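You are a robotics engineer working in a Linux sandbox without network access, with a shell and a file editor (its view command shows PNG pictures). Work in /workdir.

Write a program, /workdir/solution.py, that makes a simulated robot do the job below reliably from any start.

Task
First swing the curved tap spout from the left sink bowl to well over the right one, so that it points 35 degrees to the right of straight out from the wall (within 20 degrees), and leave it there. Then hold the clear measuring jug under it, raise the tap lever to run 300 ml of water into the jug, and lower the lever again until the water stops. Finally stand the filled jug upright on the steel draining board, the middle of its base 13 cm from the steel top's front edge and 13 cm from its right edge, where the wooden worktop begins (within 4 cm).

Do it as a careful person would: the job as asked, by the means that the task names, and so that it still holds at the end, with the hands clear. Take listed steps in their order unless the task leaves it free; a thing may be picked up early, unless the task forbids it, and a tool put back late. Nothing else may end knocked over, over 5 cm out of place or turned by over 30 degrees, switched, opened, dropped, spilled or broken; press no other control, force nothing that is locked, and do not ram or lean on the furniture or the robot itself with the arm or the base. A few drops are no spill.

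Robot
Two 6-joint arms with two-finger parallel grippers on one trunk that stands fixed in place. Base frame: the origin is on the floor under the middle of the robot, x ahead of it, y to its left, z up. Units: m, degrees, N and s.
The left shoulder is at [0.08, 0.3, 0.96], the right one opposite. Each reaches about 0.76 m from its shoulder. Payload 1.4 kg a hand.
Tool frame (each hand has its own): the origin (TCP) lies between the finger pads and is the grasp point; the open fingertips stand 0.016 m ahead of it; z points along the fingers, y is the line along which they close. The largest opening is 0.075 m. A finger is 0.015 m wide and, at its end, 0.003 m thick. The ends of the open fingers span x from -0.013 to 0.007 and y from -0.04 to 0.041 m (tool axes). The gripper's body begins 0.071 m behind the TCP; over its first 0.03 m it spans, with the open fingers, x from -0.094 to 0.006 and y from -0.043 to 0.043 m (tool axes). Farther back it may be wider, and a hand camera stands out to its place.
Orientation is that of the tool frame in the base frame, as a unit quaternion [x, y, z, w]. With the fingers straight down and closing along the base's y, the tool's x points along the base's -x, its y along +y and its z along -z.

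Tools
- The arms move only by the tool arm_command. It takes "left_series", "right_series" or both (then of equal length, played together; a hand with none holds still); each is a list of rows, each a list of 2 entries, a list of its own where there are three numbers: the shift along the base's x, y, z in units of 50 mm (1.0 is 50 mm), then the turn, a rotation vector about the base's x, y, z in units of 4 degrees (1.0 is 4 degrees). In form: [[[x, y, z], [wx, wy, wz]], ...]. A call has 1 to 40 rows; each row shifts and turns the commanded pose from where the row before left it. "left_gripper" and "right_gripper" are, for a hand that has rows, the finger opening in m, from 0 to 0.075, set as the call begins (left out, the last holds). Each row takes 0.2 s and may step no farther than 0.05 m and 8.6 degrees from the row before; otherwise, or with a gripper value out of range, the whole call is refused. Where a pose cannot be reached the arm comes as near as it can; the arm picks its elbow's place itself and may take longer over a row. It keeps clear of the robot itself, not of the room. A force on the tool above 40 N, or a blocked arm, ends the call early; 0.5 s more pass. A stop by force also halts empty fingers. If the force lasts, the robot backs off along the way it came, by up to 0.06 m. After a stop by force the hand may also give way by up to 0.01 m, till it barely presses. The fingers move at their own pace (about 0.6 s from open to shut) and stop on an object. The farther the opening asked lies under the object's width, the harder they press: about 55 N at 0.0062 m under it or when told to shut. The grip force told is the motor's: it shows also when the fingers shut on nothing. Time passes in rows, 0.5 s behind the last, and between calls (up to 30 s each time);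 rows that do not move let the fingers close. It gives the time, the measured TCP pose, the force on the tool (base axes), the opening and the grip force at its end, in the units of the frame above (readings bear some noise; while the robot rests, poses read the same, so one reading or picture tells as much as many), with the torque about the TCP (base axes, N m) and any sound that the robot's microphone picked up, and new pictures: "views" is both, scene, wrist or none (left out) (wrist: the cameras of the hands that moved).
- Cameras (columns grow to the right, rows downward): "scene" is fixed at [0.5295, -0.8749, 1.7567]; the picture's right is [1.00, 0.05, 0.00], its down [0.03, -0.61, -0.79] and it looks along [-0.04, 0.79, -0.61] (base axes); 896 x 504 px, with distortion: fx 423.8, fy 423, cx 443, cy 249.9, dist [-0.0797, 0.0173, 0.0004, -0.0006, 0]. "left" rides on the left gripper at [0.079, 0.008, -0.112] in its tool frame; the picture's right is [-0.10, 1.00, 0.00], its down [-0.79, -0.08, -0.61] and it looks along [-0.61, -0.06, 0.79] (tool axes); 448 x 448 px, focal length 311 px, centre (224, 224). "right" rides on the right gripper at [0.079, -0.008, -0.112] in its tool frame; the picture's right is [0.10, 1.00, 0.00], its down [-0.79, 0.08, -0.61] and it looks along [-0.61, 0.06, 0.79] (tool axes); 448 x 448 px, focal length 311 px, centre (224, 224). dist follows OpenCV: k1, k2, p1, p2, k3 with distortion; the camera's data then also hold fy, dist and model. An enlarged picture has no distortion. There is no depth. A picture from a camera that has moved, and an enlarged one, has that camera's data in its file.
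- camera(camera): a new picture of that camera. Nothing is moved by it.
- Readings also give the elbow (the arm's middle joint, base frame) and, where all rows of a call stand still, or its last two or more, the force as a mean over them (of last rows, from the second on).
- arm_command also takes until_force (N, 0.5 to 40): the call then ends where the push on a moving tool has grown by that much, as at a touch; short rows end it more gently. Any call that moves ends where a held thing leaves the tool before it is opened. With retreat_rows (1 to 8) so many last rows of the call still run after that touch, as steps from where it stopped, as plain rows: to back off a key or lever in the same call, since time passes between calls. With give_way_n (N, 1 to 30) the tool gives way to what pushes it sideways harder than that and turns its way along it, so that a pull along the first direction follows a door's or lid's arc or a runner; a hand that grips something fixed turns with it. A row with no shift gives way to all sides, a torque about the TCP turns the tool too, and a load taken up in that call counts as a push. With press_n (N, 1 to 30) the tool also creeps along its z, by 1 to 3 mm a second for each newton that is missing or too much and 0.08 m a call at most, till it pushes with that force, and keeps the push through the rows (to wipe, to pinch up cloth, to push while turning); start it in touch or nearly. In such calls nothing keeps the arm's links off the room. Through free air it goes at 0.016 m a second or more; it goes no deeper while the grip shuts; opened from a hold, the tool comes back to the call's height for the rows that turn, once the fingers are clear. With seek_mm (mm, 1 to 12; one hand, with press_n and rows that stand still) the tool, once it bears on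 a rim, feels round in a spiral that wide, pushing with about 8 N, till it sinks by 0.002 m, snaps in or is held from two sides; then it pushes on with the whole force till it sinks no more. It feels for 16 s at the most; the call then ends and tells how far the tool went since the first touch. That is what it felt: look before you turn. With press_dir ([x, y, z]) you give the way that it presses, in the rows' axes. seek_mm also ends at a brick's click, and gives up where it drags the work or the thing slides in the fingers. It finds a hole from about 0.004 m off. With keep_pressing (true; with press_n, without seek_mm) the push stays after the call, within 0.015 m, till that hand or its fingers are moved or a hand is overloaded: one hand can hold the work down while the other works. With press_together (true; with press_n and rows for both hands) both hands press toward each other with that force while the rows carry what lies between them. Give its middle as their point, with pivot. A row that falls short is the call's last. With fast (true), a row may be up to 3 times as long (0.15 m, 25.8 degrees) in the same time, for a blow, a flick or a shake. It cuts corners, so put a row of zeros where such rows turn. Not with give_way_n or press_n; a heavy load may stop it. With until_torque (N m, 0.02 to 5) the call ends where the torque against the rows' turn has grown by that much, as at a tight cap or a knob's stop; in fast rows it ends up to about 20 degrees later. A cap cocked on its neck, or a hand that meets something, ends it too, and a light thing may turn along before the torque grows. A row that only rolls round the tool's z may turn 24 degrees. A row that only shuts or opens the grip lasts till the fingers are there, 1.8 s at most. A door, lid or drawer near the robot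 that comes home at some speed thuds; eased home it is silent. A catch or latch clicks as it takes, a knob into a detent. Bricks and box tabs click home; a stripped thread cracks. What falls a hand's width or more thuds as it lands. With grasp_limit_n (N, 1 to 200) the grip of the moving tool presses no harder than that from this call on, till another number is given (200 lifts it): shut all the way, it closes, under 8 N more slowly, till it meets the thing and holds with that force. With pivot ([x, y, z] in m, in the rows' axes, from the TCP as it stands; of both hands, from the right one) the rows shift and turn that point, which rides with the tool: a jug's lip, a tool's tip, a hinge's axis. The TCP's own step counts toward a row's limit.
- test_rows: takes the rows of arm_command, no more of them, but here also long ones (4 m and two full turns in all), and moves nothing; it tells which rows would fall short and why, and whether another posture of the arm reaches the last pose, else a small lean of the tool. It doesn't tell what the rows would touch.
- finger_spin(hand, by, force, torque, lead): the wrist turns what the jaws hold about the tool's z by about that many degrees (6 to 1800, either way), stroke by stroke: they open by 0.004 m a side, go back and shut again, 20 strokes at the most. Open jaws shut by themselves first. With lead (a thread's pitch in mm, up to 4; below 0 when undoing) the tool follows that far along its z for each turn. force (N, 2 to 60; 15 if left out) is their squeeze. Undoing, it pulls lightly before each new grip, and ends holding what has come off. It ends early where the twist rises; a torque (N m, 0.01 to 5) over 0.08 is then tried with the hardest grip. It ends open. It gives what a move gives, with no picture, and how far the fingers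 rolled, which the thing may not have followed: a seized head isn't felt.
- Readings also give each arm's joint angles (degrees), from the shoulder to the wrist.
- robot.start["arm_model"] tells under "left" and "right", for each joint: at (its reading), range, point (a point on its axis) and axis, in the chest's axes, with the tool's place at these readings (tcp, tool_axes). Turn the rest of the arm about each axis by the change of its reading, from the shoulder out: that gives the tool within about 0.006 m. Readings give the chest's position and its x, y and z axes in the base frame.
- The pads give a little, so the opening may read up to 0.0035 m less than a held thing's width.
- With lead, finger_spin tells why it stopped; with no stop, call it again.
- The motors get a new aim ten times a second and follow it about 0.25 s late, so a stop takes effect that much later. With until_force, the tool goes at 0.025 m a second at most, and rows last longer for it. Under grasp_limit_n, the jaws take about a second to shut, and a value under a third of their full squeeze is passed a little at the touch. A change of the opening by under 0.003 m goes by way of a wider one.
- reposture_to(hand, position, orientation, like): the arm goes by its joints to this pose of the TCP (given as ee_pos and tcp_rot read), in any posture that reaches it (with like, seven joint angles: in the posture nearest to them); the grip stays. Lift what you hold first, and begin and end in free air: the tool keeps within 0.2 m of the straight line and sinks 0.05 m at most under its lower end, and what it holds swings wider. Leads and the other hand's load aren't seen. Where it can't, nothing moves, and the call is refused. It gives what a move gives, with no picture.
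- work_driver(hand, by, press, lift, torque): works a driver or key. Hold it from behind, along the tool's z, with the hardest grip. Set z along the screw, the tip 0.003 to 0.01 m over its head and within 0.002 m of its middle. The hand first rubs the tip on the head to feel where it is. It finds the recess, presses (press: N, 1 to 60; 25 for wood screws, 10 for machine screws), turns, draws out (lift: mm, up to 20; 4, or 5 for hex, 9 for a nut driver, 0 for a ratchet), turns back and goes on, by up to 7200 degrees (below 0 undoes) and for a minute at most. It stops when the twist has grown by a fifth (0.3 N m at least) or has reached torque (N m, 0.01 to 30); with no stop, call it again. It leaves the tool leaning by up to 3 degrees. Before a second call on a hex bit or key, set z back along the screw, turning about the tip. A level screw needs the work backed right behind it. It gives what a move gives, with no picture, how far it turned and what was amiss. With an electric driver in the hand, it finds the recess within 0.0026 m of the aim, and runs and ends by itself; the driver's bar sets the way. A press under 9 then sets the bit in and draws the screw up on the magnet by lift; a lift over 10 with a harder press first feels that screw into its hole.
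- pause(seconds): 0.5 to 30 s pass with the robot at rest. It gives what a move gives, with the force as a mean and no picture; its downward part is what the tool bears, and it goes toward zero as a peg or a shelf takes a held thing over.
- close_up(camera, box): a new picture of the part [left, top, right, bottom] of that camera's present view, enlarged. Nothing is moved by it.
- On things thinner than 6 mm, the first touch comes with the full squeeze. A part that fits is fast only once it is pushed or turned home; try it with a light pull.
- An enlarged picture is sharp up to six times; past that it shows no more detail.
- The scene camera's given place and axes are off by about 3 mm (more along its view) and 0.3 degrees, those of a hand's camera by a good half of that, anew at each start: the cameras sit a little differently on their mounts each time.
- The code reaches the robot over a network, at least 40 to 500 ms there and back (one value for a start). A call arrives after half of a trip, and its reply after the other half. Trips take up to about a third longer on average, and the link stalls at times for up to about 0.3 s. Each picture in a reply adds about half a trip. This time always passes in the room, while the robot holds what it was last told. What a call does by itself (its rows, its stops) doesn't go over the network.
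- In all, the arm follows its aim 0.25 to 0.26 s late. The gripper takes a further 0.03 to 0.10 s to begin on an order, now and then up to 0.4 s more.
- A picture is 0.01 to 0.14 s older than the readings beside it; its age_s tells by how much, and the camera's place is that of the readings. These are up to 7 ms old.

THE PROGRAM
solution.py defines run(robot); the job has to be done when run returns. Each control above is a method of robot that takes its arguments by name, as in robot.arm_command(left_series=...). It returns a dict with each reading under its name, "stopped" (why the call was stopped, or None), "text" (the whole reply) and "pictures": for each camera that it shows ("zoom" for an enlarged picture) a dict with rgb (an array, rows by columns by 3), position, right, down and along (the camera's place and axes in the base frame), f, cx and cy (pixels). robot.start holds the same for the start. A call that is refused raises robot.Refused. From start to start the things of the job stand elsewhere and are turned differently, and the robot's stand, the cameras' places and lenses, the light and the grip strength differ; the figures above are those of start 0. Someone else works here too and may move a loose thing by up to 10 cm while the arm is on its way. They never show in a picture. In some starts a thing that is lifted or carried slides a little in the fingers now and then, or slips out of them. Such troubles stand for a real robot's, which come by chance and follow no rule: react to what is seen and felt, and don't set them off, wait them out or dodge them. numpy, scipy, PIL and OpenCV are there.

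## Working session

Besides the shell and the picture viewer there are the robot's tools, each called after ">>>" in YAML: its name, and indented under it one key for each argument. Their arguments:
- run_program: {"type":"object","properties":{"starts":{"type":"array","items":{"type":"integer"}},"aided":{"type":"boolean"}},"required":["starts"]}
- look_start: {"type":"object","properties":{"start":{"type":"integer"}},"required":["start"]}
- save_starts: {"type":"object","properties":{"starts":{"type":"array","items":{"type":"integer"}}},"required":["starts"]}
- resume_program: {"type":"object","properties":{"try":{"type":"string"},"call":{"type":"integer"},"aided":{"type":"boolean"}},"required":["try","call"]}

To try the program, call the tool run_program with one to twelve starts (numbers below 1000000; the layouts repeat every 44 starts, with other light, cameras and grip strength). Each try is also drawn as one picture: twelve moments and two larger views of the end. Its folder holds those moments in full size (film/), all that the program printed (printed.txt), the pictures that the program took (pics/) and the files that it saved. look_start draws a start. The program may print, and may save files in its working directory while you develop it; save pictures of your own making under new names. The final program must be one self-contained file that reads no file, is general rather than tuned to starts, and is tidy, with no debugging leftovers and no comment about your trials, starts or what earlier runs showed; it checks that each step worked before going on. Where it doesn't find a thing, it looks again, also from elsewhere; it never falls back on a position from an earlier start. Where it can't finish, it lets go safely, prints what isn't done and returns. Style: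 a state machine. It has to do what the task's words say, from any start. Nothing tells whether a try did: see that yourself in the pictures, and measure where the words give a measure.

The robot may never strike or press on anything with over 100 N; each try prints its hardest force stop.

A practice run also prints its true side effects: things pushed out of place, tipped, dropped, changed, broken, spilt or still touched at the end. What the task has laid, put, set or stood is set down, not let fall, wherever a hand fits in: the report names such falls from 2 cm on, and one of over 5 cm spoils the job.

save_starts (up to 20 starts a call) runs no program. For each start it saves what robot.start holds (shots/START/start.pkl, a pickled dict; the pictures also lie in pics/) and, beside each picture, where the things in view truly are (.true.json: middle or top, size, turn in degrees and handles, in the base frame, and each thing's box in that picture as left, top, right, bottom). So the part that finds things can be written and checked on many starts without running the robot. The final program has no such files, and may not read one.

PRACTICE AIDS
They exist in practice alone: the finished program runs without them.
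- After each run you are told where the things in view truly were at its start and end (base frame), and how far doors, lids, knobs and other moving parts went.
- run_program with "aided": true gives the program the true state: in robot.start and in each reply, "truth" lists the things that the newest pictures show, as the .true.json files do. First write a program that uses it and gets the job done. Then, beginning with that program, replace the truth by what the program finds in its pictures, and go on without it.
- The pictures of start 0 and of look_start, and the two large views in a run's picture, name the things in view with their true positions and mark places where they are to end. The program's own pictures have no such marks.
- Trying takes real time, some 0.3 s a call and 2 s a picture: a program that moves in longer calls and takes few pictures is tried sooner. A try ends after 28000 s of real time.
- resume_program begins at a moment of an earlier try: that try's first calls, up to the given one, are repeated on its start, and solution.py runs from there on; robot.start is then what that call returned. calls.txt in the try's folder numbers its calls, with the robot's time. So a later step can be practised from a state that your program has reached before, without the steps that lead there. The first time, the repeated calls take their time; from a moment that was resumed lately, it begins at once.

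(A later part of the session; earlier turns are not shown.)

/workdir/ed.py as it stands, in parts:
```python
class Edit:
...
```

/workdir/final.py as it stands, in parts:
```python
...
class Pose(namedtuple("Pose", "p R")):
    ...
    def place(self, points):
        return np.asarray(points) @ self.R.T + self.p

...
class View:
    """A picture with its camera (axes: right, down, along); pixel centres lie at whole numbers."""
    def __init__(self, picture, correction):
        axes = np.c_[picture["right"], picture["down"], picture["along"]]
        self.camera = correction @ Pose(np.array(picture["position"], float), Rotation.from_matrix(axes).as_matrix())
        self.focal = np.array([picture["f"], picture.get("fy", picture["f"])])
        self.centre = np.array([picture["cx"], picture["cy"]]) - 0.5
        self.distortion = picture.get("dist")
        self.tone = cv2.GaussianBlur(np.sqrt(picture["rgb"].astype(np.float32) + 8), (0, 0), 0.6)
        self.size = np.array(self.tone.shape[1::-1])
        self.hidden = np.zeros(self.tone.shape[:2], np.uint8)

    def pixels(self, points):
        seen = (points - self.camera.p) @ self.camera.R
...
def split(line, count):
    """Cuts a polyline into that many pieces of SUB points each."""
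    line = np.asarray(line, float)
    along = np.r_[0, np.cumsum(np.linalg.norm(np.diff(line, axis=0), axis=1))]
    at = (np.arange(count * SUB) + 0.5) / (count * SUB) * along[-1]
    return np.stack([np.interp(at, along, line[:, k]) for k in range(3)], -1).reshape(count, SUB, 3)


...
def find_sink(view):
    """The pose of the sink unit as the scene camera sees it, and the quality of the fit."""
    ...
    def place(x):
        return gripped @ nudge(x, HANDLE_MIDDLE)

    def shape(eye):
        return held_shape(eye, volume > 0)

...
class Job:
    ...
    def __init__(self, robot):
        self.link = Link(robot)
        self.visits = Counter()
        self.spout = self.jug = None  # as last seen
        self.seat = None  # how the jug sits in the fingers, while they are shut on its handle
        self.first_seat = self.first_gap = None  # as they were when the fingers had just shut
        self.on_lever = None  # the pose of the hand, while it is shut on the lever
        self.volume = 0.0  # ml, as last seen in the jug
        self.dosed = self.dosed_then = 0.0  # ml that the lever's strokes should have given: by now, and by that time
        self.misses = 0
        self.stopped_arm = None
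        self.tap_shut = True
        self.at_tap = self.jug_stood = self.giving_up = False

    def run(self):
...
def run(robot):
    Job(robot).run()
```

```bash
cd /workdir && sed -n 900,1365p solution.py
```

```text
        picture = self.link.call("close_up", camera="scene", box=self.scene.box(points))["pictures"]["zoom"]
        return View(picture, self.to_sink)

    def see_jug(self, reach):
        """Looks for the standing jug where it was last seen and within reach of there. Tells how far it has moved."""
        whole, (x, y, _) = self.look(self.jug_arm), self.jug.p
        beaker = find_beaker(whole, (x - reach, x + reach), (y - reach, y + reach), self.likely_volume)
        view = self.jug_arm.view(whole.box(beaker.place(JUG_BOUNDS)))
        jug, quality = find_jug(view, beaker, self.jug, self.likely_volume)
        if quality < JUG_SEEN:
            return np.inf
        moved = np.linalg.norm(jug.place(HANDLE_MIDDLE) - self.jug.place(HANDLE_MIDDLE))
        self.jug = upright([*jug.place(0.07 * UP)[:2], BOARD_Z], azimuth_of(jug.R[:, 0]))
        return moved

    def see_seat(self, view):
        """Measures anew how the jug sits in the fingers. Tells whether that was seen clearly."""
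        gripped = self.jug_arm.pose @ HANDLE_GRIP.inverse()
        seat, quality = fit_seat(view, gripped, self.first_seat, self.seat, self.likely_volume, self.unfelt)
        if quality > SEAT_SEEN or self.unfelt(self.seat) > 1:
            self.seat = seat
        return quality > SEAT_SEEN

    def see_held_jug(self):
        return self.see_seat(self.look(self.jug_arm))

    def see_water(self):
        """Measures the water in the held jug, once it has come to rest. Tells whether it was seen."""
        arm, (least, most) = self.jug_arm, self.volume + np.array([0.6, 1.4]) * (self.dosed - self.dosed_then)
        for least, margin, clear_enough in (least, 30, 0.32), (self.volume, 100, 0.4):
            self.link.call("pause", seconds=1.5)
            whole = arm.view()
            if not (self.see_seat(whole) and self.well_held):
                continue
            view = arm.view(whole.box((arm.pose @ self.held).place(np.r_[ring(0.06, -0.004), ring(0.06, 0.07)])))
            self.see_seat(view)
            volume, clearness = find_volume(view, arm.pose @ self.held, max(least - margin, 30), most + margin)
            if clearness > clear_enough:
                self.volume, self.dosed_then = volume, self.dosed
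                return True
        return False

    # ---- planning

    def rest_pose(self, arm, azimuth=0.0, dip=35.0):
        return hand_pose(arm.mount + 0.33 * heading(azimuth) + 0.2 * UP, azimuth, dip)

    def out_of_sight_pose(self, rank):
        """A resting pose of the jug's arm that leaves the scene camera a clear view of the board."""
        arm, board = self.jug_arm, np.array([np.mean(BOARD[0]), np.mean(BOARD[1]), 1.0])
        sight = board + np.outer(np.linspace(0, 1, 30), self.scene.camera.p - board)

        def clearance(pose):
            return min(np.linalg.norm(sight - pose.place([0, 0, z]), axis=1).min() for z in (0, -0.2))

        poses = [self.rest_pose(arm, azimuth) for azimuth in (40, 0, -35, -70)]
        return sorted(poses, key=clearance, reverse=True)[rank]

    def outlet(self, angle, z):
        return z * UP - SPOUT_REACH * heading(angle)

    def handle_ease(self, jug):
        arm, grip = self.jug_arm, jug @ HANDLE_GRIP
        off_worktop = grip.place(-TCP_FROM_WRIST)[1] - (STEEL_RIGHT - 0.09)
        return min(arm.ease(grip), arm.ease(jug @ OVER_HANDLE), 400 * off_worktop, 70 - abs(arm.joints(grip)[4]))

    def over_rim(self, pinch):
        return pinch.shifted(0.06 * UP - 0.05 * heading(azimuth_of(pinch.R[:, 2])))

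    def plan_turn(self, jug):
        """A pinch on the rim, and where to stand the jug with it so that its handle faces the arm, or more nearly."""
        arm, places = self.jug_arm, []
        for x, y, off in product((-0.33, -0.27, -0.21), (-0.45, -0.53), range(-110, 111, 10)):
            spot = np.array([x, y, BOARD_Z])
            place = upright(spot, arm.bearing(spot) + 180 + off)
            ease = self.handle_ease(place)
            places.append((min(ease, 20) if ease > 12 else -abs(off) / 4, place))
        places.sort(key=lambda entry: -entry[0])
        best, best_score = None, -np.inf
        for dip, side, at in product((50, 40, 32), (1, -1), [*range(50, 141, 15), *range(-50, -141, -15)]):
            pinch = hand_pose(0.057 * heading(at) + 0.132 * UP, at + 90 * side, dip)

            def room(where):
                return min(arm.ease(where @ pinch), arm.ease(self.over_rim(where @ pinch)))

            if room(jug) < 4:
                continue
            for merit, place in places:
                turn = azimuth_of((place @ pinch).R[:, 2]) - azimuth_of((jug @ pinch).R[:, 2])
                score = merit + 0.3 * dip - 0.03 * abs(turn) - 15 * np.linalg.norm(place.p - jug.p)
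                if score > best_score and room(place) >= 4:
                    best, best_score = (pinch, place, turn), score
        if best is None:
            raise Trouble("the jug stands out of reach")
        return best

    def least_lean(self, weight):
        """How far the jug has to lean away from the hand, for the soft wrist to lift the weight without stalling
        and for the hand's camera to stay off the board."""
        return np.clip(16 * (weight - 4.1), -10, 20) - 0.6 * min(self.seat[4], 0)

    def lifted(self, spot, azimuth, height=CARRY_HEIGHT):
        """The held jug at that height over the spot, with its handle toward the azimuth."""
        jug = upright([*spot[:2], BOARD_Z + height], azimuth)
        lean = max(self.least_lean(self.weight if height > 0 else 0.0), 0)
        return jug.turned(-lean * jug.R[:, 1], jug.place(-JUG_RADIUS * AHEAD))

    def over_bowl(self):
        spot = self.outlet(self.spout, 0.0)
        bearing = self.jug_arm.bearing(spot)
        return self.lifted(spot - 0.135 * heading(bearing), bearing + 180).shifted(0.003 * self.weight * UP)

    def under_spout(self):
        """The jug under the spout's mouth. Where the arm is short, it is held lower, leaning back and off centre."""
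        arm, spot = self.jug_arm, self.outlet(self.spout, 0.915) - 0.006 * LEFT
        bearing = arm.bearing(spot)
        for short in np.arange(0, 0.041, 0.002):
            jug = upright(spot - short * heading(bearing) - min(short, 0.025) * UP, bearing + 180)
            lean = max(min(500 * (0.016 - short), 0), self.least_lean(self.weight))
            jug = jug.turned(lean * heading(bearing + 90), jug.p + JUG_HEIGHT * UP)
            if arm.ease(jug @ self.held.inverse()) > 1:
                break
        return jug

    def stream_offset(self):
        """How far from the middle of the jug's mouth the water would fall."""
        mouth = (self.jug_arm.pose @ self.held).place(JUG_HEIGHT * UP)
        return np.hypot(*(mouth - self.outlet(self.spout, 0.0))[:2])

    def at_lever(self, back=0.0, up=0.0):
        """The fingers round the lever. Where the arm is short, they point up a little and take it nearer their tips."""
        arm, bearing = self.tap_arm, self.tap_arm.bearing(LEVER_GRIP)
        for part in np.linspace(0, 1, 11):
            grip = hand_pose(LEVER_GRIP, bearing, 2 - 12 * min(1.4 * part, 1))
            grip = grip.shifted((0.005 - 0.013 * part) * grip.R[:, 2])
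            if arm.ease(grip) > 1:
                break
        return grip.shifted(-back * heading(bearing) + up * UP)

    # ---- states: getting ready

    def locate_sink(self):
        picture = self.link.call("camera", camera="scene")["pictures"]["scene"]
        sink, quality = find_sink(View(picture, NO_CHANGE))
        if quality < SINK_SEEN:
            return self.locate_sink
        self.to_sink = sink.inverse()
        self.scene = View(picture, self.to_sink)
        middle = np.array([-0.2, -0.2, BOARD_Z])
        self.tap_arm, self.jug_arm = (Arm(self.link, side, sink.place(middle) - middle) for side in ("left", "right"))
        return self.place_hands

    def place_hands(self):
        """Raises each hand to face the tap and finds out where it truly is."""
        for arm in self.tap_arm, self.jug_arm:
            if arm.pose.p[2] < 1.0:
                arm.glide(hand_pose([*arm.pose.p[:2], 1.02], arm.bearing(arm.pose.p), 65))
            for more, dip in (0, 35), (-12, 27), (12, 42), (0, 20):
                arm.swing(self.rest_pose(arm, 0.6 * arm.bearing(0 * UP) + more, dip), grip=WIDE_OPEN)
                if self.look(arm, first=True).placed:
                    break
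            else:
                raise Trouble(f"the {arm.side} camera doesn't show the kitchen")
        if self.tap_arm.shortfall(self.at_lever()) > 0.025:
            raise Trouble("the lever is far out of the free hand's reach")
        return self.check_spout

    # ---- states: the spout

    def check_spout(self):
        arm, retries = self.tap_arm, self.visits[self.check_spout] - self.visits[self.swing_spout] - 1
        bearing = arm.bearing(0 * UP) + (0, 8, -8)[retries % 3]
        arm.swing(hand_pose(1.15 * UP - 0.31 * heading(bearing), bearing, -5))
        view = self.look(arm)
        angle, rise, quality = find_spout(view)
        if abs(rise) > 0.012:
            return self.place_hands
        if quality < SPOUT_SEEN or not view.placed:
            return self.check_spout
        self.spout = angle
        return self.seek_jug if self.spout_swung else self.swing_spout

    def swing_spout(self):
        """Puts the open fingers astride the spout's mouth and pushes it round."""
        arm, way = self.tap_arm, np.sign(SPOUT_ANGLE - self.spout)

        def astride(angle, pushing=0.0, back=0.0):
            outlet = self.outlet(angle, 1.176)
            bearing = arm.bearing(outlet)
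            pose = hand_pose(outlet, bearing + np.clip(angle - bearing, -10, 20), -10)
            return pose.shifted(pose.R @ [0, -0.026 * way * pushing, 0.01 - back])

        first, last = self.spout, SPOUT_ANGLE + 2.5 * way
        arm.glide(astride(first, back=0.09))
        self.look(arm)
        arm.glide(astride(first))
        arm.glide(astride(first, 1))
        arm.move(lambda t: astride(first + t * (last - first), 1), 0.015)
        arm.glide(astride(SPOUT_ANGLE))
        arm.glide(astride(SPOUT_ANGLE, back=0.1))
        return self.check_spout

    # ---- states: getting hold of the jug

    def seek_jug(self):
        """Looks over the whole board with the scene camera; if that fails twice, part by part with the hand's."""
        if self.misses < 2:
            self.jug_arm.swing(self.out_of_sight_pose(self.misses), grip=WIDE_OPEN)
            view = self.scene_view(np.r_[grid(*BOARD, BOARD_Z), grid(*BOARD, BOARD_Z + JUG_HEIGHT)])
            self.jug = find_beaker(view, *BOARD, self.likely_volume)
        elif self.misses < 6:
            quarters = grid(*(np.interp([0.25, 0.75], [0, 1], ends) for ends in BOARD), BOARD_Z)
            self.jug = upright(quarters[self.misses - 2], 0)
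        else:
            raise Trouble("the jug isn't to be seen on the board")
        return self.inspect_jug

    def inspect_jug(self):
        """Looks at the jug from close by, where it was last seen, and decides what to do with it."""
        arm, spot = self.jug_arm, self.jug.p
        bearing, distance = arm.bearing(spot), np.hypot(*(spot - arm.mount)[:2])
        above = (arm.mount + max(distance - 0.16, 0.22) * heading(bearing)) * [1, 1, 0] + 1.13 * UP
        arm.swing(hand_pose(above, bearing, 55), grip=WIDE_OPEN)
        if self.see_jug(0.12) == np.inf:
            self.misses += 1
            return self.seek_jug
        self.misses = 0
        if np.linalg.norm(self.jug.p - spot) > 0.04:
            return self.inspect_jug
        self.jug_stood = self.filled and np.linalg.norm(self.jug.p - GOAL) < 0.025
        if self.jug_stood or self.giving_up:
            return self.clear_hands
        return self.take_jug if self.handle_ease(self.jug) > 6 else self.turn_jug

    def turn_jug(self):
        """Pinches the rim and turns the jug so that its handle can be reached."""
        arm = self.jug_arm
        pinch, place, turn = self.plan_turn(self.jug)
        turn_from = azimuth_of(self.jug.R[:, 0])
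        arm.swing(self.over_rim(self.jug @ pinch), grip=0.055)
        if self.see_jug(0.05) > 0.025:
            return self.inspect_jug
        jug, azimuth = self.jug, azimuth_of(self.jug.R[:, 0])
        turn += wrap(turn_from - azimuth)

        def lifted(t):
            return upright(jug.p + t * (place.p - jug.p) + 0.018 * UP, azimuth + t * turn) @ pinch

        arm.glide((jug @ pinch).shifted(0.04 * UP))
        arm.glide(jug @ pinch, 0.015)
        arm.settle(jug @ pinch)
        arm.set_grip(0.0)
        if 0.002 < arm.gap < 0.01:
            arm.load = self.weight, pinch.inverse().place(0.07 * UP)
            arm.glide(lifted(0), 0.01)
            arm.move(lifted, 0.025)
            arm.load = None
            arm.glide(place @ pinch, 0.008)
            self.jug = place
        arm.set_grip(0.045)
        arm.glide(arm.pose.shifted(0.08 * UP), 0.015)
        return self.inspect_jug

    def take_jug(self):
        """Takes the handle deep between the fingers, so that their tips brace the jug's wall, and lifts it."""
        arm = self.jug_arm
        arm.swing(self.jug @ OVER_HANDLE, grip=WIDE_OPEN)
        if self.see_jug(0.05) > 0.015:
            return self.inspect_jug
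        arm.glide(self.jug @ HANDLE_GRIP, 0.018)
        arm.settle(self.jug @ HANDLE_GRIP)
        arm.set_grip(0.0)
        off = HANDLE_GRIP @ arm.pose.inverse() @ self.jug
        rise, tip = off.place(HANDLE_MIDDLE)[2] - HANDLE_MIDDLE[2], turn_between(NO_CHANGE, off)[1]
        self.seat = self.first_seat = np.array([-0.0045, 0.0, rise, 0.0, tip, 0.0])
        self.first_gap = arm.gap
        if not (self.holding and self.see_held_jug()):
            return self.let_go
        self.first_seat, jug = self.seat, arm.pose @ self.held
        self.carry(self.lifted(jug.p, azimuth_of(jug.R[:, 0])), 0.01, 0.01)
        if not self.level_known:
            self.see_water()
        return self.stand_jug if self.filled else self.hold_under_spout

    def carry(self, jug, step=0.02, within=None, via=None):
        """Takes the held jug to that pose and checks that it is still in the fingers."""
        arm, grip = self.jug_arm, self.held.inverse()
        arm.load = self.weight, self.held.place(0.05 * UP)
        if via:
            arm.sweep(via @ grip, jug @ grip, step)
        else:
            arm.glide(jug @ grip, step)
        if within:
            arm.settle(jug @ grip, within)
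        if not self.holding:
            raise Stopped(arm)

    def let_go(self):
        """Opens the hand and draws it back from the handle."""
        arm = self.jug_arm
        jug = arm.pose @ self.held
        self.jug = upright([*jug.p[:2], BOARD_Z], azimuth_of(jug.R[:, 0]))
        arm.load = self.seat = None
        arm.set_grip(WIDE_OPEN)
        arm.glide(self.jug @ OVER_HANDLE, 0.018)
        return self.inspect_jug

    # ---- states: filling

    def hold_under_spout(self):
        """Takes the jug over the bowl and on under the spout. If it has slid, it is stood down to be taken anew."""
        for tries in range(5):
            if not (self.see_held_jug() and self.well_held):
                return self.stand_jug
            miss = np.linalg.norm((self.jug_arm.pose @ self.held).p - self.under_spout().p)
            if (miss < 0.005 + 0.002 * tries or self.dosed) and self.stream_offset() < STREAM_ROOM - 0.005:
                return self.grip_lever
            if self.in_bowl:
                self.carry(self.under_spout(), 0.012, 0.004)
            else:
                self.carry(self.over_bowl())
        raise Trouble("the jug can't be held under the spout")

    def grip_lever(self):
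        """Shuts the fingers on the lever, but not with their very tips: it could slip out with the water running."""
        arm = self.tap_arm
        if not self.at_tap:
            arm.swing(self.at_lever(0.24, 0.08), grip=0.05)
            self.at_tap = True
            for back, up in (0.16, 0.04), (0.07, 0.01):
                arm.glide(self.at_lever(back, up))
                self.look(arm)
        arm.glide(self.at_lever(), 0.012)
        self.look(arm)
        arm.settle(self.at_lever())
        if arm.pose.inverse().place(LEVER_GRIP)[2] > FINGERTIPS - 0.004:
            raise Trouble("the fingertips don't get round the lever")
        arm.set_grip(0.0)
        if not self.has_lever:
            return self.leave_lever
        self.on_lever = arm.aim
        return self.fill if self.tap_shut else self.leave_lever

    def lever_rows(self, *angles):
        """The hand's roll about the lever's pivot now and after each row, and the water (ml) that a row gives there."""
        rolls = [-turn_between(self.on_lever, self.tap_arm.aim) @ AHEAD]
        for angle in angles:
            rolls += [*np.linspace(rolls[-1], angle, int(abs(angle - rolls[-1]) / 7.2) + 2)[1:]]
        return rolls, LEVER_FLOW * np.maximum(np.array(rolls) - LEVER_PLAY, 0)

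    def turn_lever(self, *angles):
        """Rolls the hand, and the lever with it, through the angles in one call, and counts the water given."""
        arm, (rolls, flows), began = self.tap_arm, self.lever_rows(*angles), self.link.readings["t"]
        self.dosed, self.tap_shut = self.dosed + flows[1:].sum(), False
        arm.follow([arm.order_for(self.on_lever.turned(-roll * AHEAD, LEVER_PIVOT)) for roll in rolls[1:]])
        self.tap_shut = rolls[-1] < 0 and self.has_lever
        self.dosed += flows[0] * ((self.link.readings["t"] - began) / ROW_TIME - len(rolls[1:]))

    def fill(self):
        """Reads the level and runs the water in a burst that falls a little short of what is missing."""
        if not self.level_known:
            self.see_water()
        missing = VOLUME - self.volume
        ready = self.level_known and self.well_held and self.stream_offset() < STREAM_ROOM
        if missing < 7 or self.giving_up or not ready:
            return self.leave_lever
        if self.dosed > 2.5 * VOLUME:
            raise Trouble("the water in the jug doesn't rise as it should")
        if self.dosed == 0:
            self.turn_lever(22, 22)
            self.turn_lever(*LEVER_SHUT)
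        else:
            dose = min(130, missing - 2) / self.gain
            bursts = [[16 if dose > 30 else 12] * rows + LEVER_SHUT for rows in range(2, 25)]
            self.turn_lever(*min(bursts, key=lambda burst: abs(self.lever_rows(*burst)[1].sum() - dose)))
        self.jug_arm.load = self.weight, self.held.place(0.05 * UP)
        return self.fill if self.tap_shut else self.leave_lever

    def leave_lever(self):
        """Lets go of the shut lever and checks that the water has stopped."""
        arm = self.tap_arm
        if self.on_lever and self.has_lever:
            self.turn_lever(*LEVER_SHUT)
        self.on_lever = None
        arm.set_grip(0.05)
        if not self.tap_shut:
            return self.grip_lever
        arm.glide(self.at_lever(0.07, 0.01), 0.012)
        arm.glide(self.at_lever(0.24, 0.08))
        self.at_tap = False
        if not self.holding:
            return self.let_go
        before, was_known = self.volume, self.level_known
        if self.dosed and self.see_water() and was_known:
            self.tap_shut = self.volume < before + 12
        if not self.tap_shut:
            return self.grip_lever
        arm.swing(self.rest_pose(arm, 10))
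        return self.stand_jug if self.filled or self.giving_up or not self.level_known else self.hold_under_spout

    # ---- states: standing the jug

    def stand_jug(self):
        """Carries the jug over its place; if it hangs askew, to a roomier one and low over the board."""
        self.see_held_jug()
        arm, tip, askew = self.jug_arm, self.seat[4], self.seat[4] < -17
        spot = ROOMY_SPOT if askew else GOAL
        azimuth = max((arm.bearing(spot) + 180 + off for off in (-22, -28, 22, 28)),
                      key=lambda azimuth: min(self.handle_ease(upright(spot, azimuth)), 15))
        if self.in_bowl:
            self.carry(self.lifted(spot, azimuth), via=self.over_bowl())
        else:
            self.carry(self.lifted(spot, azimuth, 0.025 if askew else CARRY_HEIGHT))
        seen = self.see_held_jug() or self.see_held_jug()
        if abs(self.seat[4] - tip) > 8:
            return self.stand_jug
        self.carry(self.lifted(spot, azimuth, 0.02), 0.01, 0.008 if seen else None)
        self.jug = upright(spot, azimuth)
        return self.set_down

    def set_down(self):
        """Lowers the jug until the board bears it, then eases the grip so that it can turn until its base lies flat."""
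        arm = self.jug_arm
        arm.load = None
        arm.glide(self.lifted(self.jug.p, azimuth_of(self.jug.R[:, 0]), -0.002) @ self.held.inverse(), 0.005)
        arm.set_grip(0.0, LIGHT_SQUEEZE)
        if self.seat[4] < -60:  # it hangs by the handle's bend and turns about that
            self.seat[:3] = (nudge(self.seat, HANDLE_MIDDLE).place(HANDLE_BEND) - HANDLE_BEND).mean(0)
        self.seat[4] = 0.0
        arm.glide(self.jug @ self.held.inverse(), 0.012)
        return self.let_go

    def clear_hands(self):
        self.jug_arm.swing(self.rest_pose(self.jug_arm, 10))
        return None

    # ---- states: when something has gone wrong

    def recover(self):
        """After a move that ended early: gets the hand clear and picks the job up again."""
        arm = self.stopped_arm
        if self.at_tap:
            return self.leave_lever
        if arm is self.tap_arm and self.seat is None:
            arm.glide(arm.pose.shifted(-0.08 * arm.pose.R[:, 2]), 0.012)
            return self.check_spout
        if self.holding:
            return self.stand_jug if self.filled or self.giving_up else self.hold_under_spout
        if self.seat is not None:
            return self.let_go
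        arm.load = None
        arm.set_grip(0.045)
        arm.glide(arm.pose.shifted(max(1.11 - arm.pose.p[2], 0.02) * UP), 0.012)
        return self.seek_jug if self.spout_swung else self.place_hands

    def give_up(self):
        """Shuts the tap and stands the jug down, if the hands have them."""
        self.giving_up = True
        self.visits.clear()
        if self.at_tap:
            return self.leave_lever
        return self.stand_jug if self.holding else None


def run(robot):
    Job(robot).run()
```

```bash
cd /workdir && python3 - <<'E'
import glob,cv2,numpy as np
rows=[('078_start304',[56,61,64,68]),('079_start316',[34,37,40,44]),('080_start328',[82,86,89,92]),('080_start331',[112,116,126,134]),('081_start341',[88,93,103,111])]
out=[]
for r,ns in rows:
    ims=[]
    for n in ns:
        im=cv2.resize(cv2.imread(f'runs/{r}/pics/{n:03d}_right.png'),(300,300),interpolation=cv2.INTER_AREA); im=(255*(im/255)**.7).astype(np.uint8); cv2.putText(im,f'{r[-3:]}/{n}',(3,295),0,.5,(0,255,255),1); ims.append(im)
    out.append(np.hstack(ims))
cv2.imwrite('v/regrips.png',np.vstack(out))
E
```

```text
(no output)
```

View /workdir/v/regrips.png

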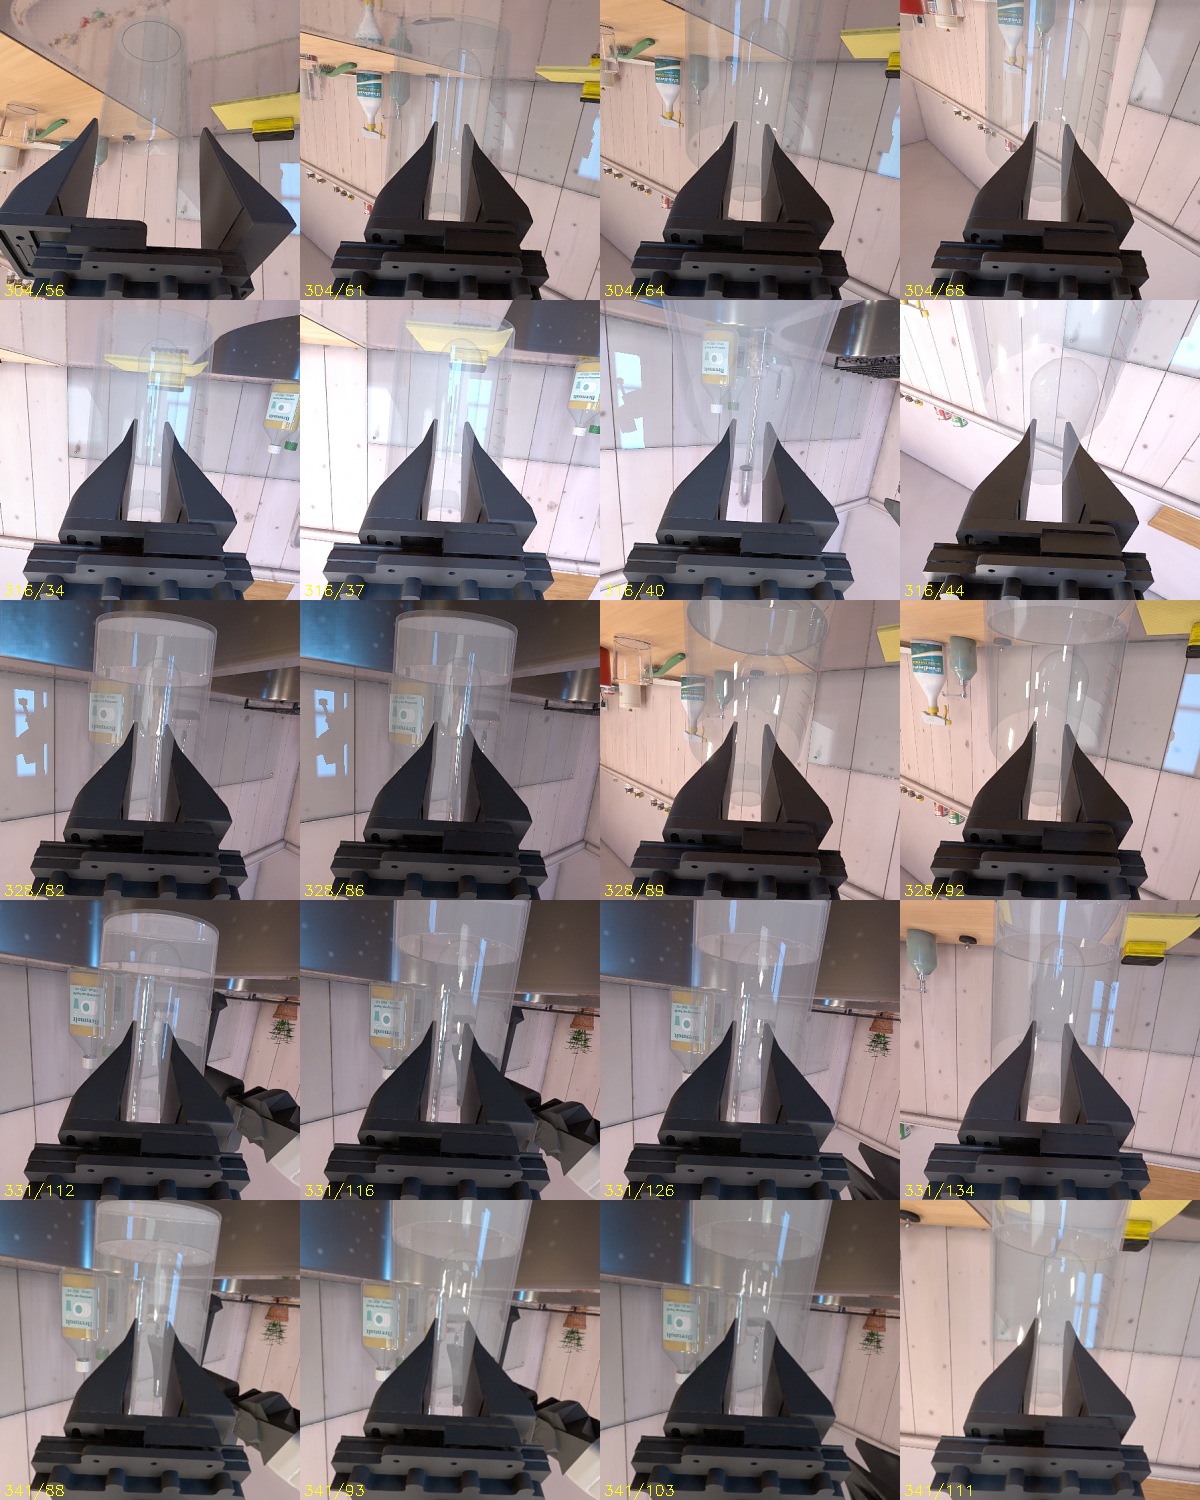

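```bash
cd /workdir && cat > t90.py <<'E'
import pickle,glob,json,sys,numpy as np,importlib
S=importlib.import_module(sys.argv[1])
st=pickle.load(open(sorted(glob.glob('shots/*/start.pkl'))[0],'rb'))
class Blind:
    class Refused(Exception): pass
    start=st
    def camera(self,camera):
        p=dict(st['pictures'][camera]); p['rgb']=np.random.default_rng(0).integers(0,20,p['rgb'].shape).astype(np.uint8)
        return {'pictures':{camera:p}}
try: S.run(Blind())
except Exception as e: print('CRASH',repr(e))
E
timeout 300 python3 t90.py final
cat > t91.py <<'E'
import pickle,glob,numpy as np
import final as S
for f in sorted(glob.glob('shots/*/start.pkl'),key=lambda f:int(f.split('/')[1]))[:22]:
    st=pickle.load(open(f,'rb')); out=[]
    for c in 'scene','left','right':
        v=S.View(st['pictures'][c],S.NO_CHANGE)
        sink,q=S.find_sink(v); m=np.array([-.2,-.2,.897]); p=sink.place(m)-m
        if c=='scene': p0=p
        out.append(f'{c} q={q:.2f} off={1000*np.linalg.norm(p-p0):4.0f}')
    print(f.split('/')[1],*out)
E
timeout 400 python3 t91.py; cat build.py
```

```text
Can't go on: locate sink was tried too often.
CRASH AttributeError("'Job' object has no attribute 'jug_arm'")
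0 scene q=0.25 off=   0 left q=0.09 off= 369 right q=0.07 off= 339
1 scene q=0.30 off=   0 left q=0.12 off= 335 right q=0.10 off= 146
2 scene q=0.28 off=   0 left q=0.09 off= 548 right q=0.09 off= 190
3 scene q=0.28 off=   0 left q=0.13 off= 567 right q=0.12 off= 185
4 scene q=0.32 off=   0 left q=0.11 off= 602 right q=0.05 off= 209
5 scene q=0.29 off=   0 left q=0.11 off= 555 right q=0.08 off= 196
6 scene q=0.29 off=   0 left q=0.16 off=  87 right q=0.08 off= 694
7 scene q=0.28 off=   0 left q=0.07 off= 520 right q=0.11 off= 244
8 scene q=0.29 off=   0 left q=0.06 off= 400 right q=0.10 off= 237
9 scene q=0.26 off=   0 left q=0.06 off= 421 right q=0.12 off= 235
10 scene q=0.26 off=   0 left q=0.07 off= 419 right q=0.09 off= 256
11 scene q=0.31 off=   0 left q=0.06 off= 411 right q=0.09 off= 243
12 scene q=0.37 off=   0 left q=0.09 off= 316 right q=0.09 off= 509
13 scene q=0.27 off=   0 left q=0.07 off= 470 right q=0.04 off= 221
14 scene q=0.28 off=   0 left q=0.07 off= 478 right q=0.11 off= 249
15 scene q=0.32 off=   0 left q=0.11 off= 315 right q=0.09 off= 158
16 scene q=0.25 off=   0 left q=0.07 off=  72 right q=0.09 off= 231
17 scene q=0.19 off=   0 left q=0.08 off= 392 right q=0.08 off= 281
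18 scene q=0.27 off=   0 left q=0.11 off= 501 right q=0.07 off= 251
19 scene q=0.28 off=   0 left q=0.11 off= 366 right q=0.08 off= 363
20 scene q=0.27 off=   0 left q=0.08 off= 411 right q=0.07 off= 272
21 scene q=0.19 off=   0 left q=0.06 off= 390 right q=0.08 off= 238
import glob,re
text=''.join(open(f).read() for f in sorted(glob.glob('/workdir/src/*.py'))).rstrip()+'\n'
open('/workdir/job.py','w').write(text)
final=text.replace('    def note(self, *words):\n        pass\n\n','')
final=re.sub(r'^ *self\.note\(.*\n','',final,flags=re.M)
assert 'note(' not in final
open('/workdir/final.py','w').write(final)
```

```bash
cd /workdir && python3 - <<'E'
from ed import Edit
rep=Edit('40_job.py')
rep("""        self.visits = Counter()
""","""        self.visits = Counter()
        self.scene = self.to_sink = self.tap_arm = self.jug_arm = None  # set once the sink is found
""")
rep=Edit('30_vision.py')
rep("""        self.hidden = np.zeros(self.tone.shape[:2], np.uint8)
""","""        self.hidden = np.zeros(self.tone.shape[:2], np.uint8)
        self.placed = False  # whether the kitchen in it has confirmed the camera's place
""")
b=open('build.py').read().replace("''.join(open(f).read() for f in","'\\n\\n\\n'.join(open(f).read().strip() for f in")
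open('build.py','w').write(b)
E
python3 build.py && awk 'length>120' final.py; diff dev/final_078.py final.py; timeout 300 python3 t90.py final; python3 -m pyflakes final.py 2>&1 | head; cp final.py solution.py; cp final.py dev/final_082.py
```

```text
325a326,327
> 
> 
342a345
>         self.placed = False  # whether the kitchen in it has confirmed the camera's place
795a799
>         self.scene = self.to_sink = self.tap_arm = self.jug_arm = None  # set once the sink is found
Can't go on: locate sink was tried too often.
Not done: swinging the spout over the right bowl; running 300 ml into the jug; standing the jug at its place on the board. Water seen in the jug: 0 ml.
python3.13: No module named pyflakes
```

>>> run_program:
  starts: [346,347,348,349,350,351,352,353,354,355,356]

```text
start 346: the program ran to its end; ended at 172 s after 77 calls; force stops 0; side effects: none; picture: runs/082_start346/film.png
truly, at the start (base frame, m): tap spout middle [0.753, 0.164, 1.173], turned to -45.0 degrees (shut 35.0, open -45.0); measuring jug middle [0.4, -0.42, 0.969], turned -173.0 degrees; steel draining board top [0.515, -0.37, 0.897], turned -90.0 degrees; power button middle [0.331, -0.564, 0.79], slid to -0.0 (shut 0.0, open 0.002)
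truly, at the end (base frame, m): tap spout middle [0.747, 0.098, 1.173], turned to 34.6 degrees (shut 35.0, open -45.0); measuring jug middle [0.423, -0.411, 0.969], turned 141.0 degrees; steel draining board top [0.515, -0.37, 0.897], turned -90.0 degrees
truly, parts that move: tap spout turns from 35 (shut) to -45 (open) degrees: -45 at the start, -45 to 34.6 on the way, 34.6 at the end; power button slides from 0 (shut) to 2 (open) mm: -0 at the start, -0 to -0 on the way, -0 at the end; tap lever turns from 0 (shut) to 32 (open) degrees: 0 at the start, 0 to 19 on the way, -0 at the end; tap mixer knob turns from 0 (shut) to 60 (open) degrees: 0 at the start, -2 to 0 on the way, -2 at the end
Done. Water seen in the jug: 299 ml.

start 347: the program ran to its end; ended at 203 s after 92 calls; force stops 0; side effects: none; picture: runs/082_start347/film.png
truly, at the start (base frame, m): tap spout middle [0.753, 0.364, 1.173], turned to -45.0 degrees (shut 35.0, open -45.0); measuring jug middle [0.44, -0.108, 0.969], turned 102.0 degrees; steel draining board top [0.515, -0.17, 0.897], turned -90.0 degrees; power button middle [0.331, -0.363, 0.79], slid to -0.0 (shut 0.0, open 0.002); tumbler middle [0.52, -0.61, 0.946], turned -90.0 degrees; mug middle [0.48, -0.77, 0.947], turned 150.0 degrees
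truly, at the end (base frame, m): tap spout middle [0.747, 0.299, 1.173], turned to 33.8 degrees (shut 35.0, open -45.0); measuring jug middle [0.423, -0.219, 0.969], turned 170.0 degrees; steel draining board top [0.515, -0.17, 0.897], turned -90.0 degrees; tap lever middle [0.791, 0.387, 1.007], turned to -0.0 degrees (shut 0.0, open 32.0)
truly, parts that move: tap spout turns from 35 (shut) to -45 (open) degrees: -45 at the start, -45 to 33.8 on the way, 33.8 at the end; power button slides from 0 (shut) to 2 (open) mm: -0 at the start, -0 to -0 on the way, -0 at the end; tap lever turns from 0 (shut) to 32 (open) degrees: 0 at the start, 0 to 18.9 on the way, -0 at the end; tap mixer knob turns from 0 (shut) to 60 (open) degrees: 0 at the start, -0.9 to 0.1 on the way, -0.9 at the end
Done. Water seen in the jug: 300 ml.

start 348: the program ran to its end; ended at 210 s after 92 calls; force stops 0; side effects: none; picture: runs/082_start348/film.png
truly, at the start (base frame, m): tap spout middle [0.753, 0.114, 1.173], turned to -45.0 degrees (shut 35.0, open -45.0); measuring jug middle [0.585, -0.328, 0.969], turned 90.0 degrees; steel draining board top [0.515, -0.42, 0.897], turned -90.0 degrees; power button middle [0.331, -0.614, 0.79], slid to -0.0 (shut 0.0, open 0.002)
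truly, at the end (base frame, m): tap spout middle [0.747, 0.048, 1.173], turned to 34.1 degrees (shut 35.0, open -45.0); measuring jug middle [0.424, -0.464, 0.969], turned 133.0 degrees; steel draining board top [0.515, -0.42, 0.897], turned -90.0 degrees
truly, parts that move: tap spout turns from 35 (shut) to -45 (open) degrees: -45 at the start, -45 to 34.1 on the way, 34.1 at the end; power button slides from 0 (shut) to 2 (open) mm: -0 at the start, -0 to -0 on the way, -0 at the end; tap lever turns from 0 (shut) to 32 (open) degrees: 0 at the start, 0 to 19 on the way, -0 at the end; tap mixer knob turns from 0 (shut) to 60 (open) degrees: 0 at the start, -1.6 to 0 on the way, -1.2 at the end
Done. Water seen in the jug: 295 ml.

start 349: the program ran to its end; ended at 206 s after 94 calls; force stops 0; side effects: none; picture: runs/082_start349/film.png
truly, at the start (base frame, m): tap spout middle [0.753, 0.364, 1.173], turned to -45.0 degrees (shut 35.0, open -45.0); measuring jug middle [0.575, -0.168, 0.969], turned 141.0 degrees; steel draining board top [0.515, -0.17, 0.897], turned -90.0 degrees; power button middle [0.331, -0.363, 0.79], slid to -0.0 (shut 0.0, open 0.002); tumbler middle [0.52, -0.61, 0.946], turned -90.0 degrees
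truly, at the end (base frame, m): tap spout middle [0.747, 0.299, 1.173], turned to 33.6 degrees (shut 35.0, open -45.0); measuring jug middle [0.422, -0.219, 0.969], turned 171.0 degrees; tap lever middle [0.791, 0.387, 1.007], turned to -0.0 degrees (shut 0.0, open 32.0)
truly, parts that move: tap spout turns from 35 (shut) to -45 (open) degrees: -45 at the start, -45 to 33.6 on the way, 33.6 at the end; power button slides from 0 (shut) to 2 (open) mm: -0 at the start, -0 to -0 on the way, -0 at the end; tap lever turns from 0 (shut) to 32 (open) degrees: 0 at the start, 0 to 19.5 on the way, -0 at the end; tap mixer knob turns from 0 (shut) to 60 (open) degrees: 0 at the start, -1.4 to 0 on the way, -1.2 at the end
Done. Water seen in the jug: 298 ml.

start 350: the program ran to its end; ended at 242 s after 107 calls; force stops 0; side effects: none; picture: runs/082_start350/film.png
truly, at the start (base frame, m): tap spout middle [0.753, 0.114, 1.173], turned to -45.0 degrees (shut 35.0, open -45.0); measuring jug middle [0.446, -0.357, 0.969], turned 17.0 degrees; steel draining board top [0.515, -0.42, 0.897], turned -90.0 degrees; power button middle [0.331, -0.614, 0.79], slid to -0.0 (shut 0.0, open 0.002); tap mixer knob middle [0.79, 0.143, 0.96], turned to 0.0 degrees (shut 0.0, open 60.0); wire drying rack middle [0.675, 0.603, 0.907], turned -90.0 degrees; tap lever middle [0.79, 0.137, 1.007], turned to 0.0 degrees (shut 0.0, open 32.0); left sink door middle [0.344, 0.366, 0.503], turned to 0.0 degrees (shut 0.0, open 105.0)
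truly, at the end (base frame, m): tap spout middle [0.746, 0.05, 1.173], turned to 32.4 degrees (shut 35.0, open -45.0); measuring jug middle [0.426, -0.46, 0.969], turned 134.0 degrees; steel draining board top [0.515, -0.42, 0.897], turned -90.0 degrees
truly, parts that move: tap spout turns from 35 (shut) to -45 (open) degrees: -45 at the start, -45 to 32.4 on the way, 32.4 at the end; power button slides from 0 (shut) to 2 (open) mm: -0 at the start, -0 to -0 on the way, -0 at the end; tap mixer knob turns from 0 (shut) to 60 (open) degrees: 0 at the start, -2.7 to 0 on the way, -0.8 at the end; tap lever turns from 0 (shut) to 32 (open) degrees: 0 at the start, 0 to 17.8 on the way, -0 at the end; left sink door turns from 0 (shut) to 105 (open) degrees: 0 at the start, 0 to 0 on the way, 0 at the end
Done. Water seen in the jug: 296 ml.

start 351: the program ran to its end; ended at 12 s after 6 calls; force stops 0; side effects: none; picture: runs/082_start351/film.png
truly, at the start (base frame, m): tap spout middle [0.753, -0.136, 1.173], turned to -45.0 degrees (shut 35.0, open -45.0); measuring jug middle [0.573, -0.588, 0.969], turned -174.0 degrees; steel draining board top [0.515, -0.67, 0.897], turned -90.0 degrees; sink plug middle [0.52, 0.59, 0.915], turned -90.0 degrees; tap mixer knob middle [0.79, -0.107, 0.96], turned to 0.0 degrees (shut 0.0, open 60.0); tap lever middle [0.79, -0.113, 1.007], turned to 0.0 degrees (shut 0.0, open 32.0); dish soap bottle middle [0.863, -0.236, 0.987], turned -43.0 degrees; sponge cloth middle [0.797, -0.571, 0.899]; bottle cap middle [0.863, -0.236, 1.07], turned -43.0 degrees; dish soap bottle middle [0.895, -0.176, 0.984], turned -52.0 degrees; scouring sponge middle [0.857, -0.547, 0.924]
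truly, at the end (base frame, m): tap spout middle [0.753, -0.136, 1.173], turned to -45.0 degrees (shut 35.0, open -45.0); measuring jug middle [0.573, -0.588, 0.969], turned -174.0 degrees; steel draining board top [0.515, -0.67, 0.897], turned -90.0 degrees; wire drying rack middle [0.675, 0.353, 0.907], turned -90.0 degrees
truly, parts that move: tap spout turns from 35 (shut) to -45 (open) degrees: -45 at the start, -45 to -45 on the way, -45 at the end; tap mixer knob turns from 0 (shut) to 60 (open) degrees: 0 at the start, 0 to 0 on the way, 0 at the end; tap lever turns from 0 (shut) to 32 (open) degrees: 0 at the start, 0 to 0 on the way, 0 at the end
Can't go on: the lever is far out of the free hand's reach.
Not done: swinging the spout over the right bowl; running 300 ml into the jug; standing the jug at its place on the board. Water seen in the jug: 0 ml.

start 352: the program ran to its end; ended at 223 s after 92 calls; force stops 0; side effects: none; picture: runs/082_start352/film.png
truly, at the start (base frame, m): tap spout middle [0.753, 0.264, 1.173], turned to -45.0 degrees (shut 35.0, open -45.0); measuring jug middle [0.559, -0.337, 0.969], turned -93.0 degrees; steel draining board top [0.515, -0.27, 0.897], turned -90.0 degrees; power button middle [0.331, -0.463, 0.79], slid to -0.0 (shut 0.0, open 0.002); tumbler middle [0.52, -0.71, 0.946], turned -90.0 degrees
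truly, at the end (base frame, m): tap spout middle [0.747, 0.199, 1.173], turned to 34.1 degrees (shut 35.0, open -45.0); measuring jug middle [0.423, -0.316, 0.969], turned 154.0 degrees; steel draining board top [0.515, -0.27, 0.897], turned -90.0 degrees; tap lever middle [0.791, 0.287, 1.007], turned to -0.0 degrees (shut 0.0, open 32.0)
truly, parts that move: tap spout turns from 35 (shut) to -45 (open) degrees: -45 at the start, -45 to 34.1 on the way, 34.1 at the end; power button slides from 0 (shut) to 2 (open) mm: -0 at the start, -0 to -0 on the way, -0 at the end; tap lever turns from 0 (shut) to 32 (open) degrees: 0 at the start, 0 to 18.4 on the way, -0 at the end; tap mixer knob turns from 0 (shut) to 60 (open) degrees: 0 at the start, -1.4 to 0 on the way, -1.3 at the end
Done. Water seen in the jug: 296 ml.

start 353: the program ran to its end; ended at 194 s after 89 calls; force stops 0; side effects: none; picture: runs/082_start353/film.png
truly, at the start (base frame, m): tap spout middle [0.753, 0.364, 1.173], turned to -45.0 degrees (shut 35.0, open -45.0); measuring jug middle [0.469, -0.202, 0.969], turned 77.0 degrees; steel draining board top [0.515, -0.17, 0.897], turned -90.0 degrees; power button middle [0.331, -0.363, 0.79], slid to -0.0 (shut 0.0, open 0.002)
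truly, at the end (base frame, m): tap spout middle [0.748, 0.298, 1.173], turned to 34.9 degrees (shut 35.0, open -45.0); measuring jug middle [0.421, -0.218, 0.969], turned 170.0 degrees; steel draining board top [0.515, -0.17, 0.897], turned -90.0 degrees; tap lever middle [0.79, 0.387, 1.007], turned to 0.0 degrees (shut 0.0, open 32.0)
truly, parts that move: tap spout turns from 35 (shut) to -45 (open) degrees: -45 at the start, -45 to 34.9 on the way, 34.9 at the end; power button slides from 0 (shut) to 2 (open) mm: -0 at the start, -0 to -0 on the way, -0 at the end; tap lever turns from 0 (shut) to 32 (open) degrees: 0 at the start, 0 to 0 on the way, 0 at the end; tap mixer knob turns from 0 (shut) to 60 (open) degrees: 0 at the start, 0 to 0 on the way, 0 at the end
Can't go on: the fingertips don't get round the lever.
Not done: running 300 ml into the jug; standing the jug at its place on the board. Water seen in the jug: 0 ml.

start 354: the program ran to its end; ended at 195 s after 89 calls; force stops 0; side effects: none; picture: runs/082_start354/film.png
truly, at the start (base frame, m): tap spout middle [0.753, 0.114, 1.173], turned to -45.0 degrees (shut 35.0, open -45.0); measuring jug middle [0.528, -0.5, 0.969], turned 136.0 degrees; steel draining board top [0.515, -0.42, 0.897], turned -90.0 degrees; power button middle [0.331, -0.614, 0.79], slid to -0.0 (shut 0.0, open 0.002)
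truly, at the end (base frame, m): tap spout middle [0.747, 0.049, 1.173], turned to 33.7 degrees (shut 35.0, open -45.0); measuring jug middle [0.419, -0.458, 0.969], turned 134.0 degrees
truly, parts that move: tap spout turns from 35 (shut) to -45 (open) degrees: -45 at the start, -45 to 33.7 on the way, 33.7 at the end; power button slides from 0 (shut) to 2 (open) mm: -0 at the start, -0 to -0 on the way, -0 at the end; tap lever turns from 0 (shut) to 32 (open) degrees: 0 at the start, 0 to 18.5 on the way, -0 at the end; tap mixer knob turns from 0 (shut) to 60 (open) degrees: 0 at the start, -1.6 to 0 on the way, -1.2 at the end
Done. Water seen in the jug: 300 ml.

start 355: the program ran to its end; ended at 213 s after 100 calls; force stops 0; side effects: none; picture: runs/082_start355/film.png
truly, at the start (base frame, m): tap spout middle [0.753, 0.114, 1.173], turned to -45.0 degrees (shut 35.0, open -45.0); measuring jug middle [0.505, -0.46, 0.969], turned 50.0 degrees; steel draining board top [0.515, -0.42, 0.897], turned -90.0 degrees; power button middle [0.331, -0.614, 0.79], slid to -0.0 (shut 0.0, open 0.002)
truly, at the end (base frame, m): tap spout middle [0.748, 0.048, 1.173], turned to 35.0 degrees (shut 35.0, open -45.0); measuring jug middle [0.421, -0.459, 0.969], turned 134.0 degrees; steel draining board top [0.515, -0.42, 0.897], turned -90.0 degrees
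truly, parts that move: tap spout turns from 35 (shut) to -45 (open) degrees: -45 at the start, -45 to 35 on the way, 35 at the end; power button slides from 0 (shut) to 2 (open) mm: -0 at the start, -0 to -0 on the way, -0 at the end; tap lever turns from 0 (shut) to 32 (open) degrees: 0 at the start, 0 to 19 on the way, -0 at the end; tap mixer knob turns from 0 (shut) to 60 (open) degrees: 0 at the start, -2.2 to 0 on the way, -2.1 at the end
Done. Water seen in the jug: 302 ml.

start 356: the program ran to its end; ended at 208 s after 93 calls; force stops 0; side effects: none; picture: runs/082_start356/film.png
truly, at the start (base frame, m): tap spout middle [0.753, 0.114, 1.173], turned to -45.0 degrees (shut 35.0, open -45.0); measuring jug middle [0.41, -0.476, 0.969], turned -124.0 degrees; steel draining board top [0.515, -0.42, 0.897], turned -90.0 degrees; power button middle [0.331, -0.614, 0.79], slid to -0.0 (shut 0.0, open 0.002)
truly, at the end (base frame, m): tap spout middle [0.748, 0.048, 1.173], turned to 35.0 degrees (shut 35.0, open -45.0); measuring jug middle [0.426, -0.461, 0.969], turned 134.0 degrees; steel draining board top [0.515, -0.42, 0.897], turned -90.0 degrees
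truly, parts that move: tap spout turns from 35 (shut) to -45 (open) degrees: -45 at the start, -45 to 35 on the way, 35 at the end; power button slides from 0 (shut) to 2 (open) mm: -0 at the start, -0 to -0 on the way, -0 at the end; tap lever turns from 0 (shut) to 32 (open) degrees: 0 at the start, 0 to 20.2 on the way, -0 at the end; tap mixer knob turns from 0 (shut) to 60 (open) degrees: 0 at the start, 0 to 2.3 on the way, 2.2 at the end
Done. Water seen in the jug: 303 ml.
```

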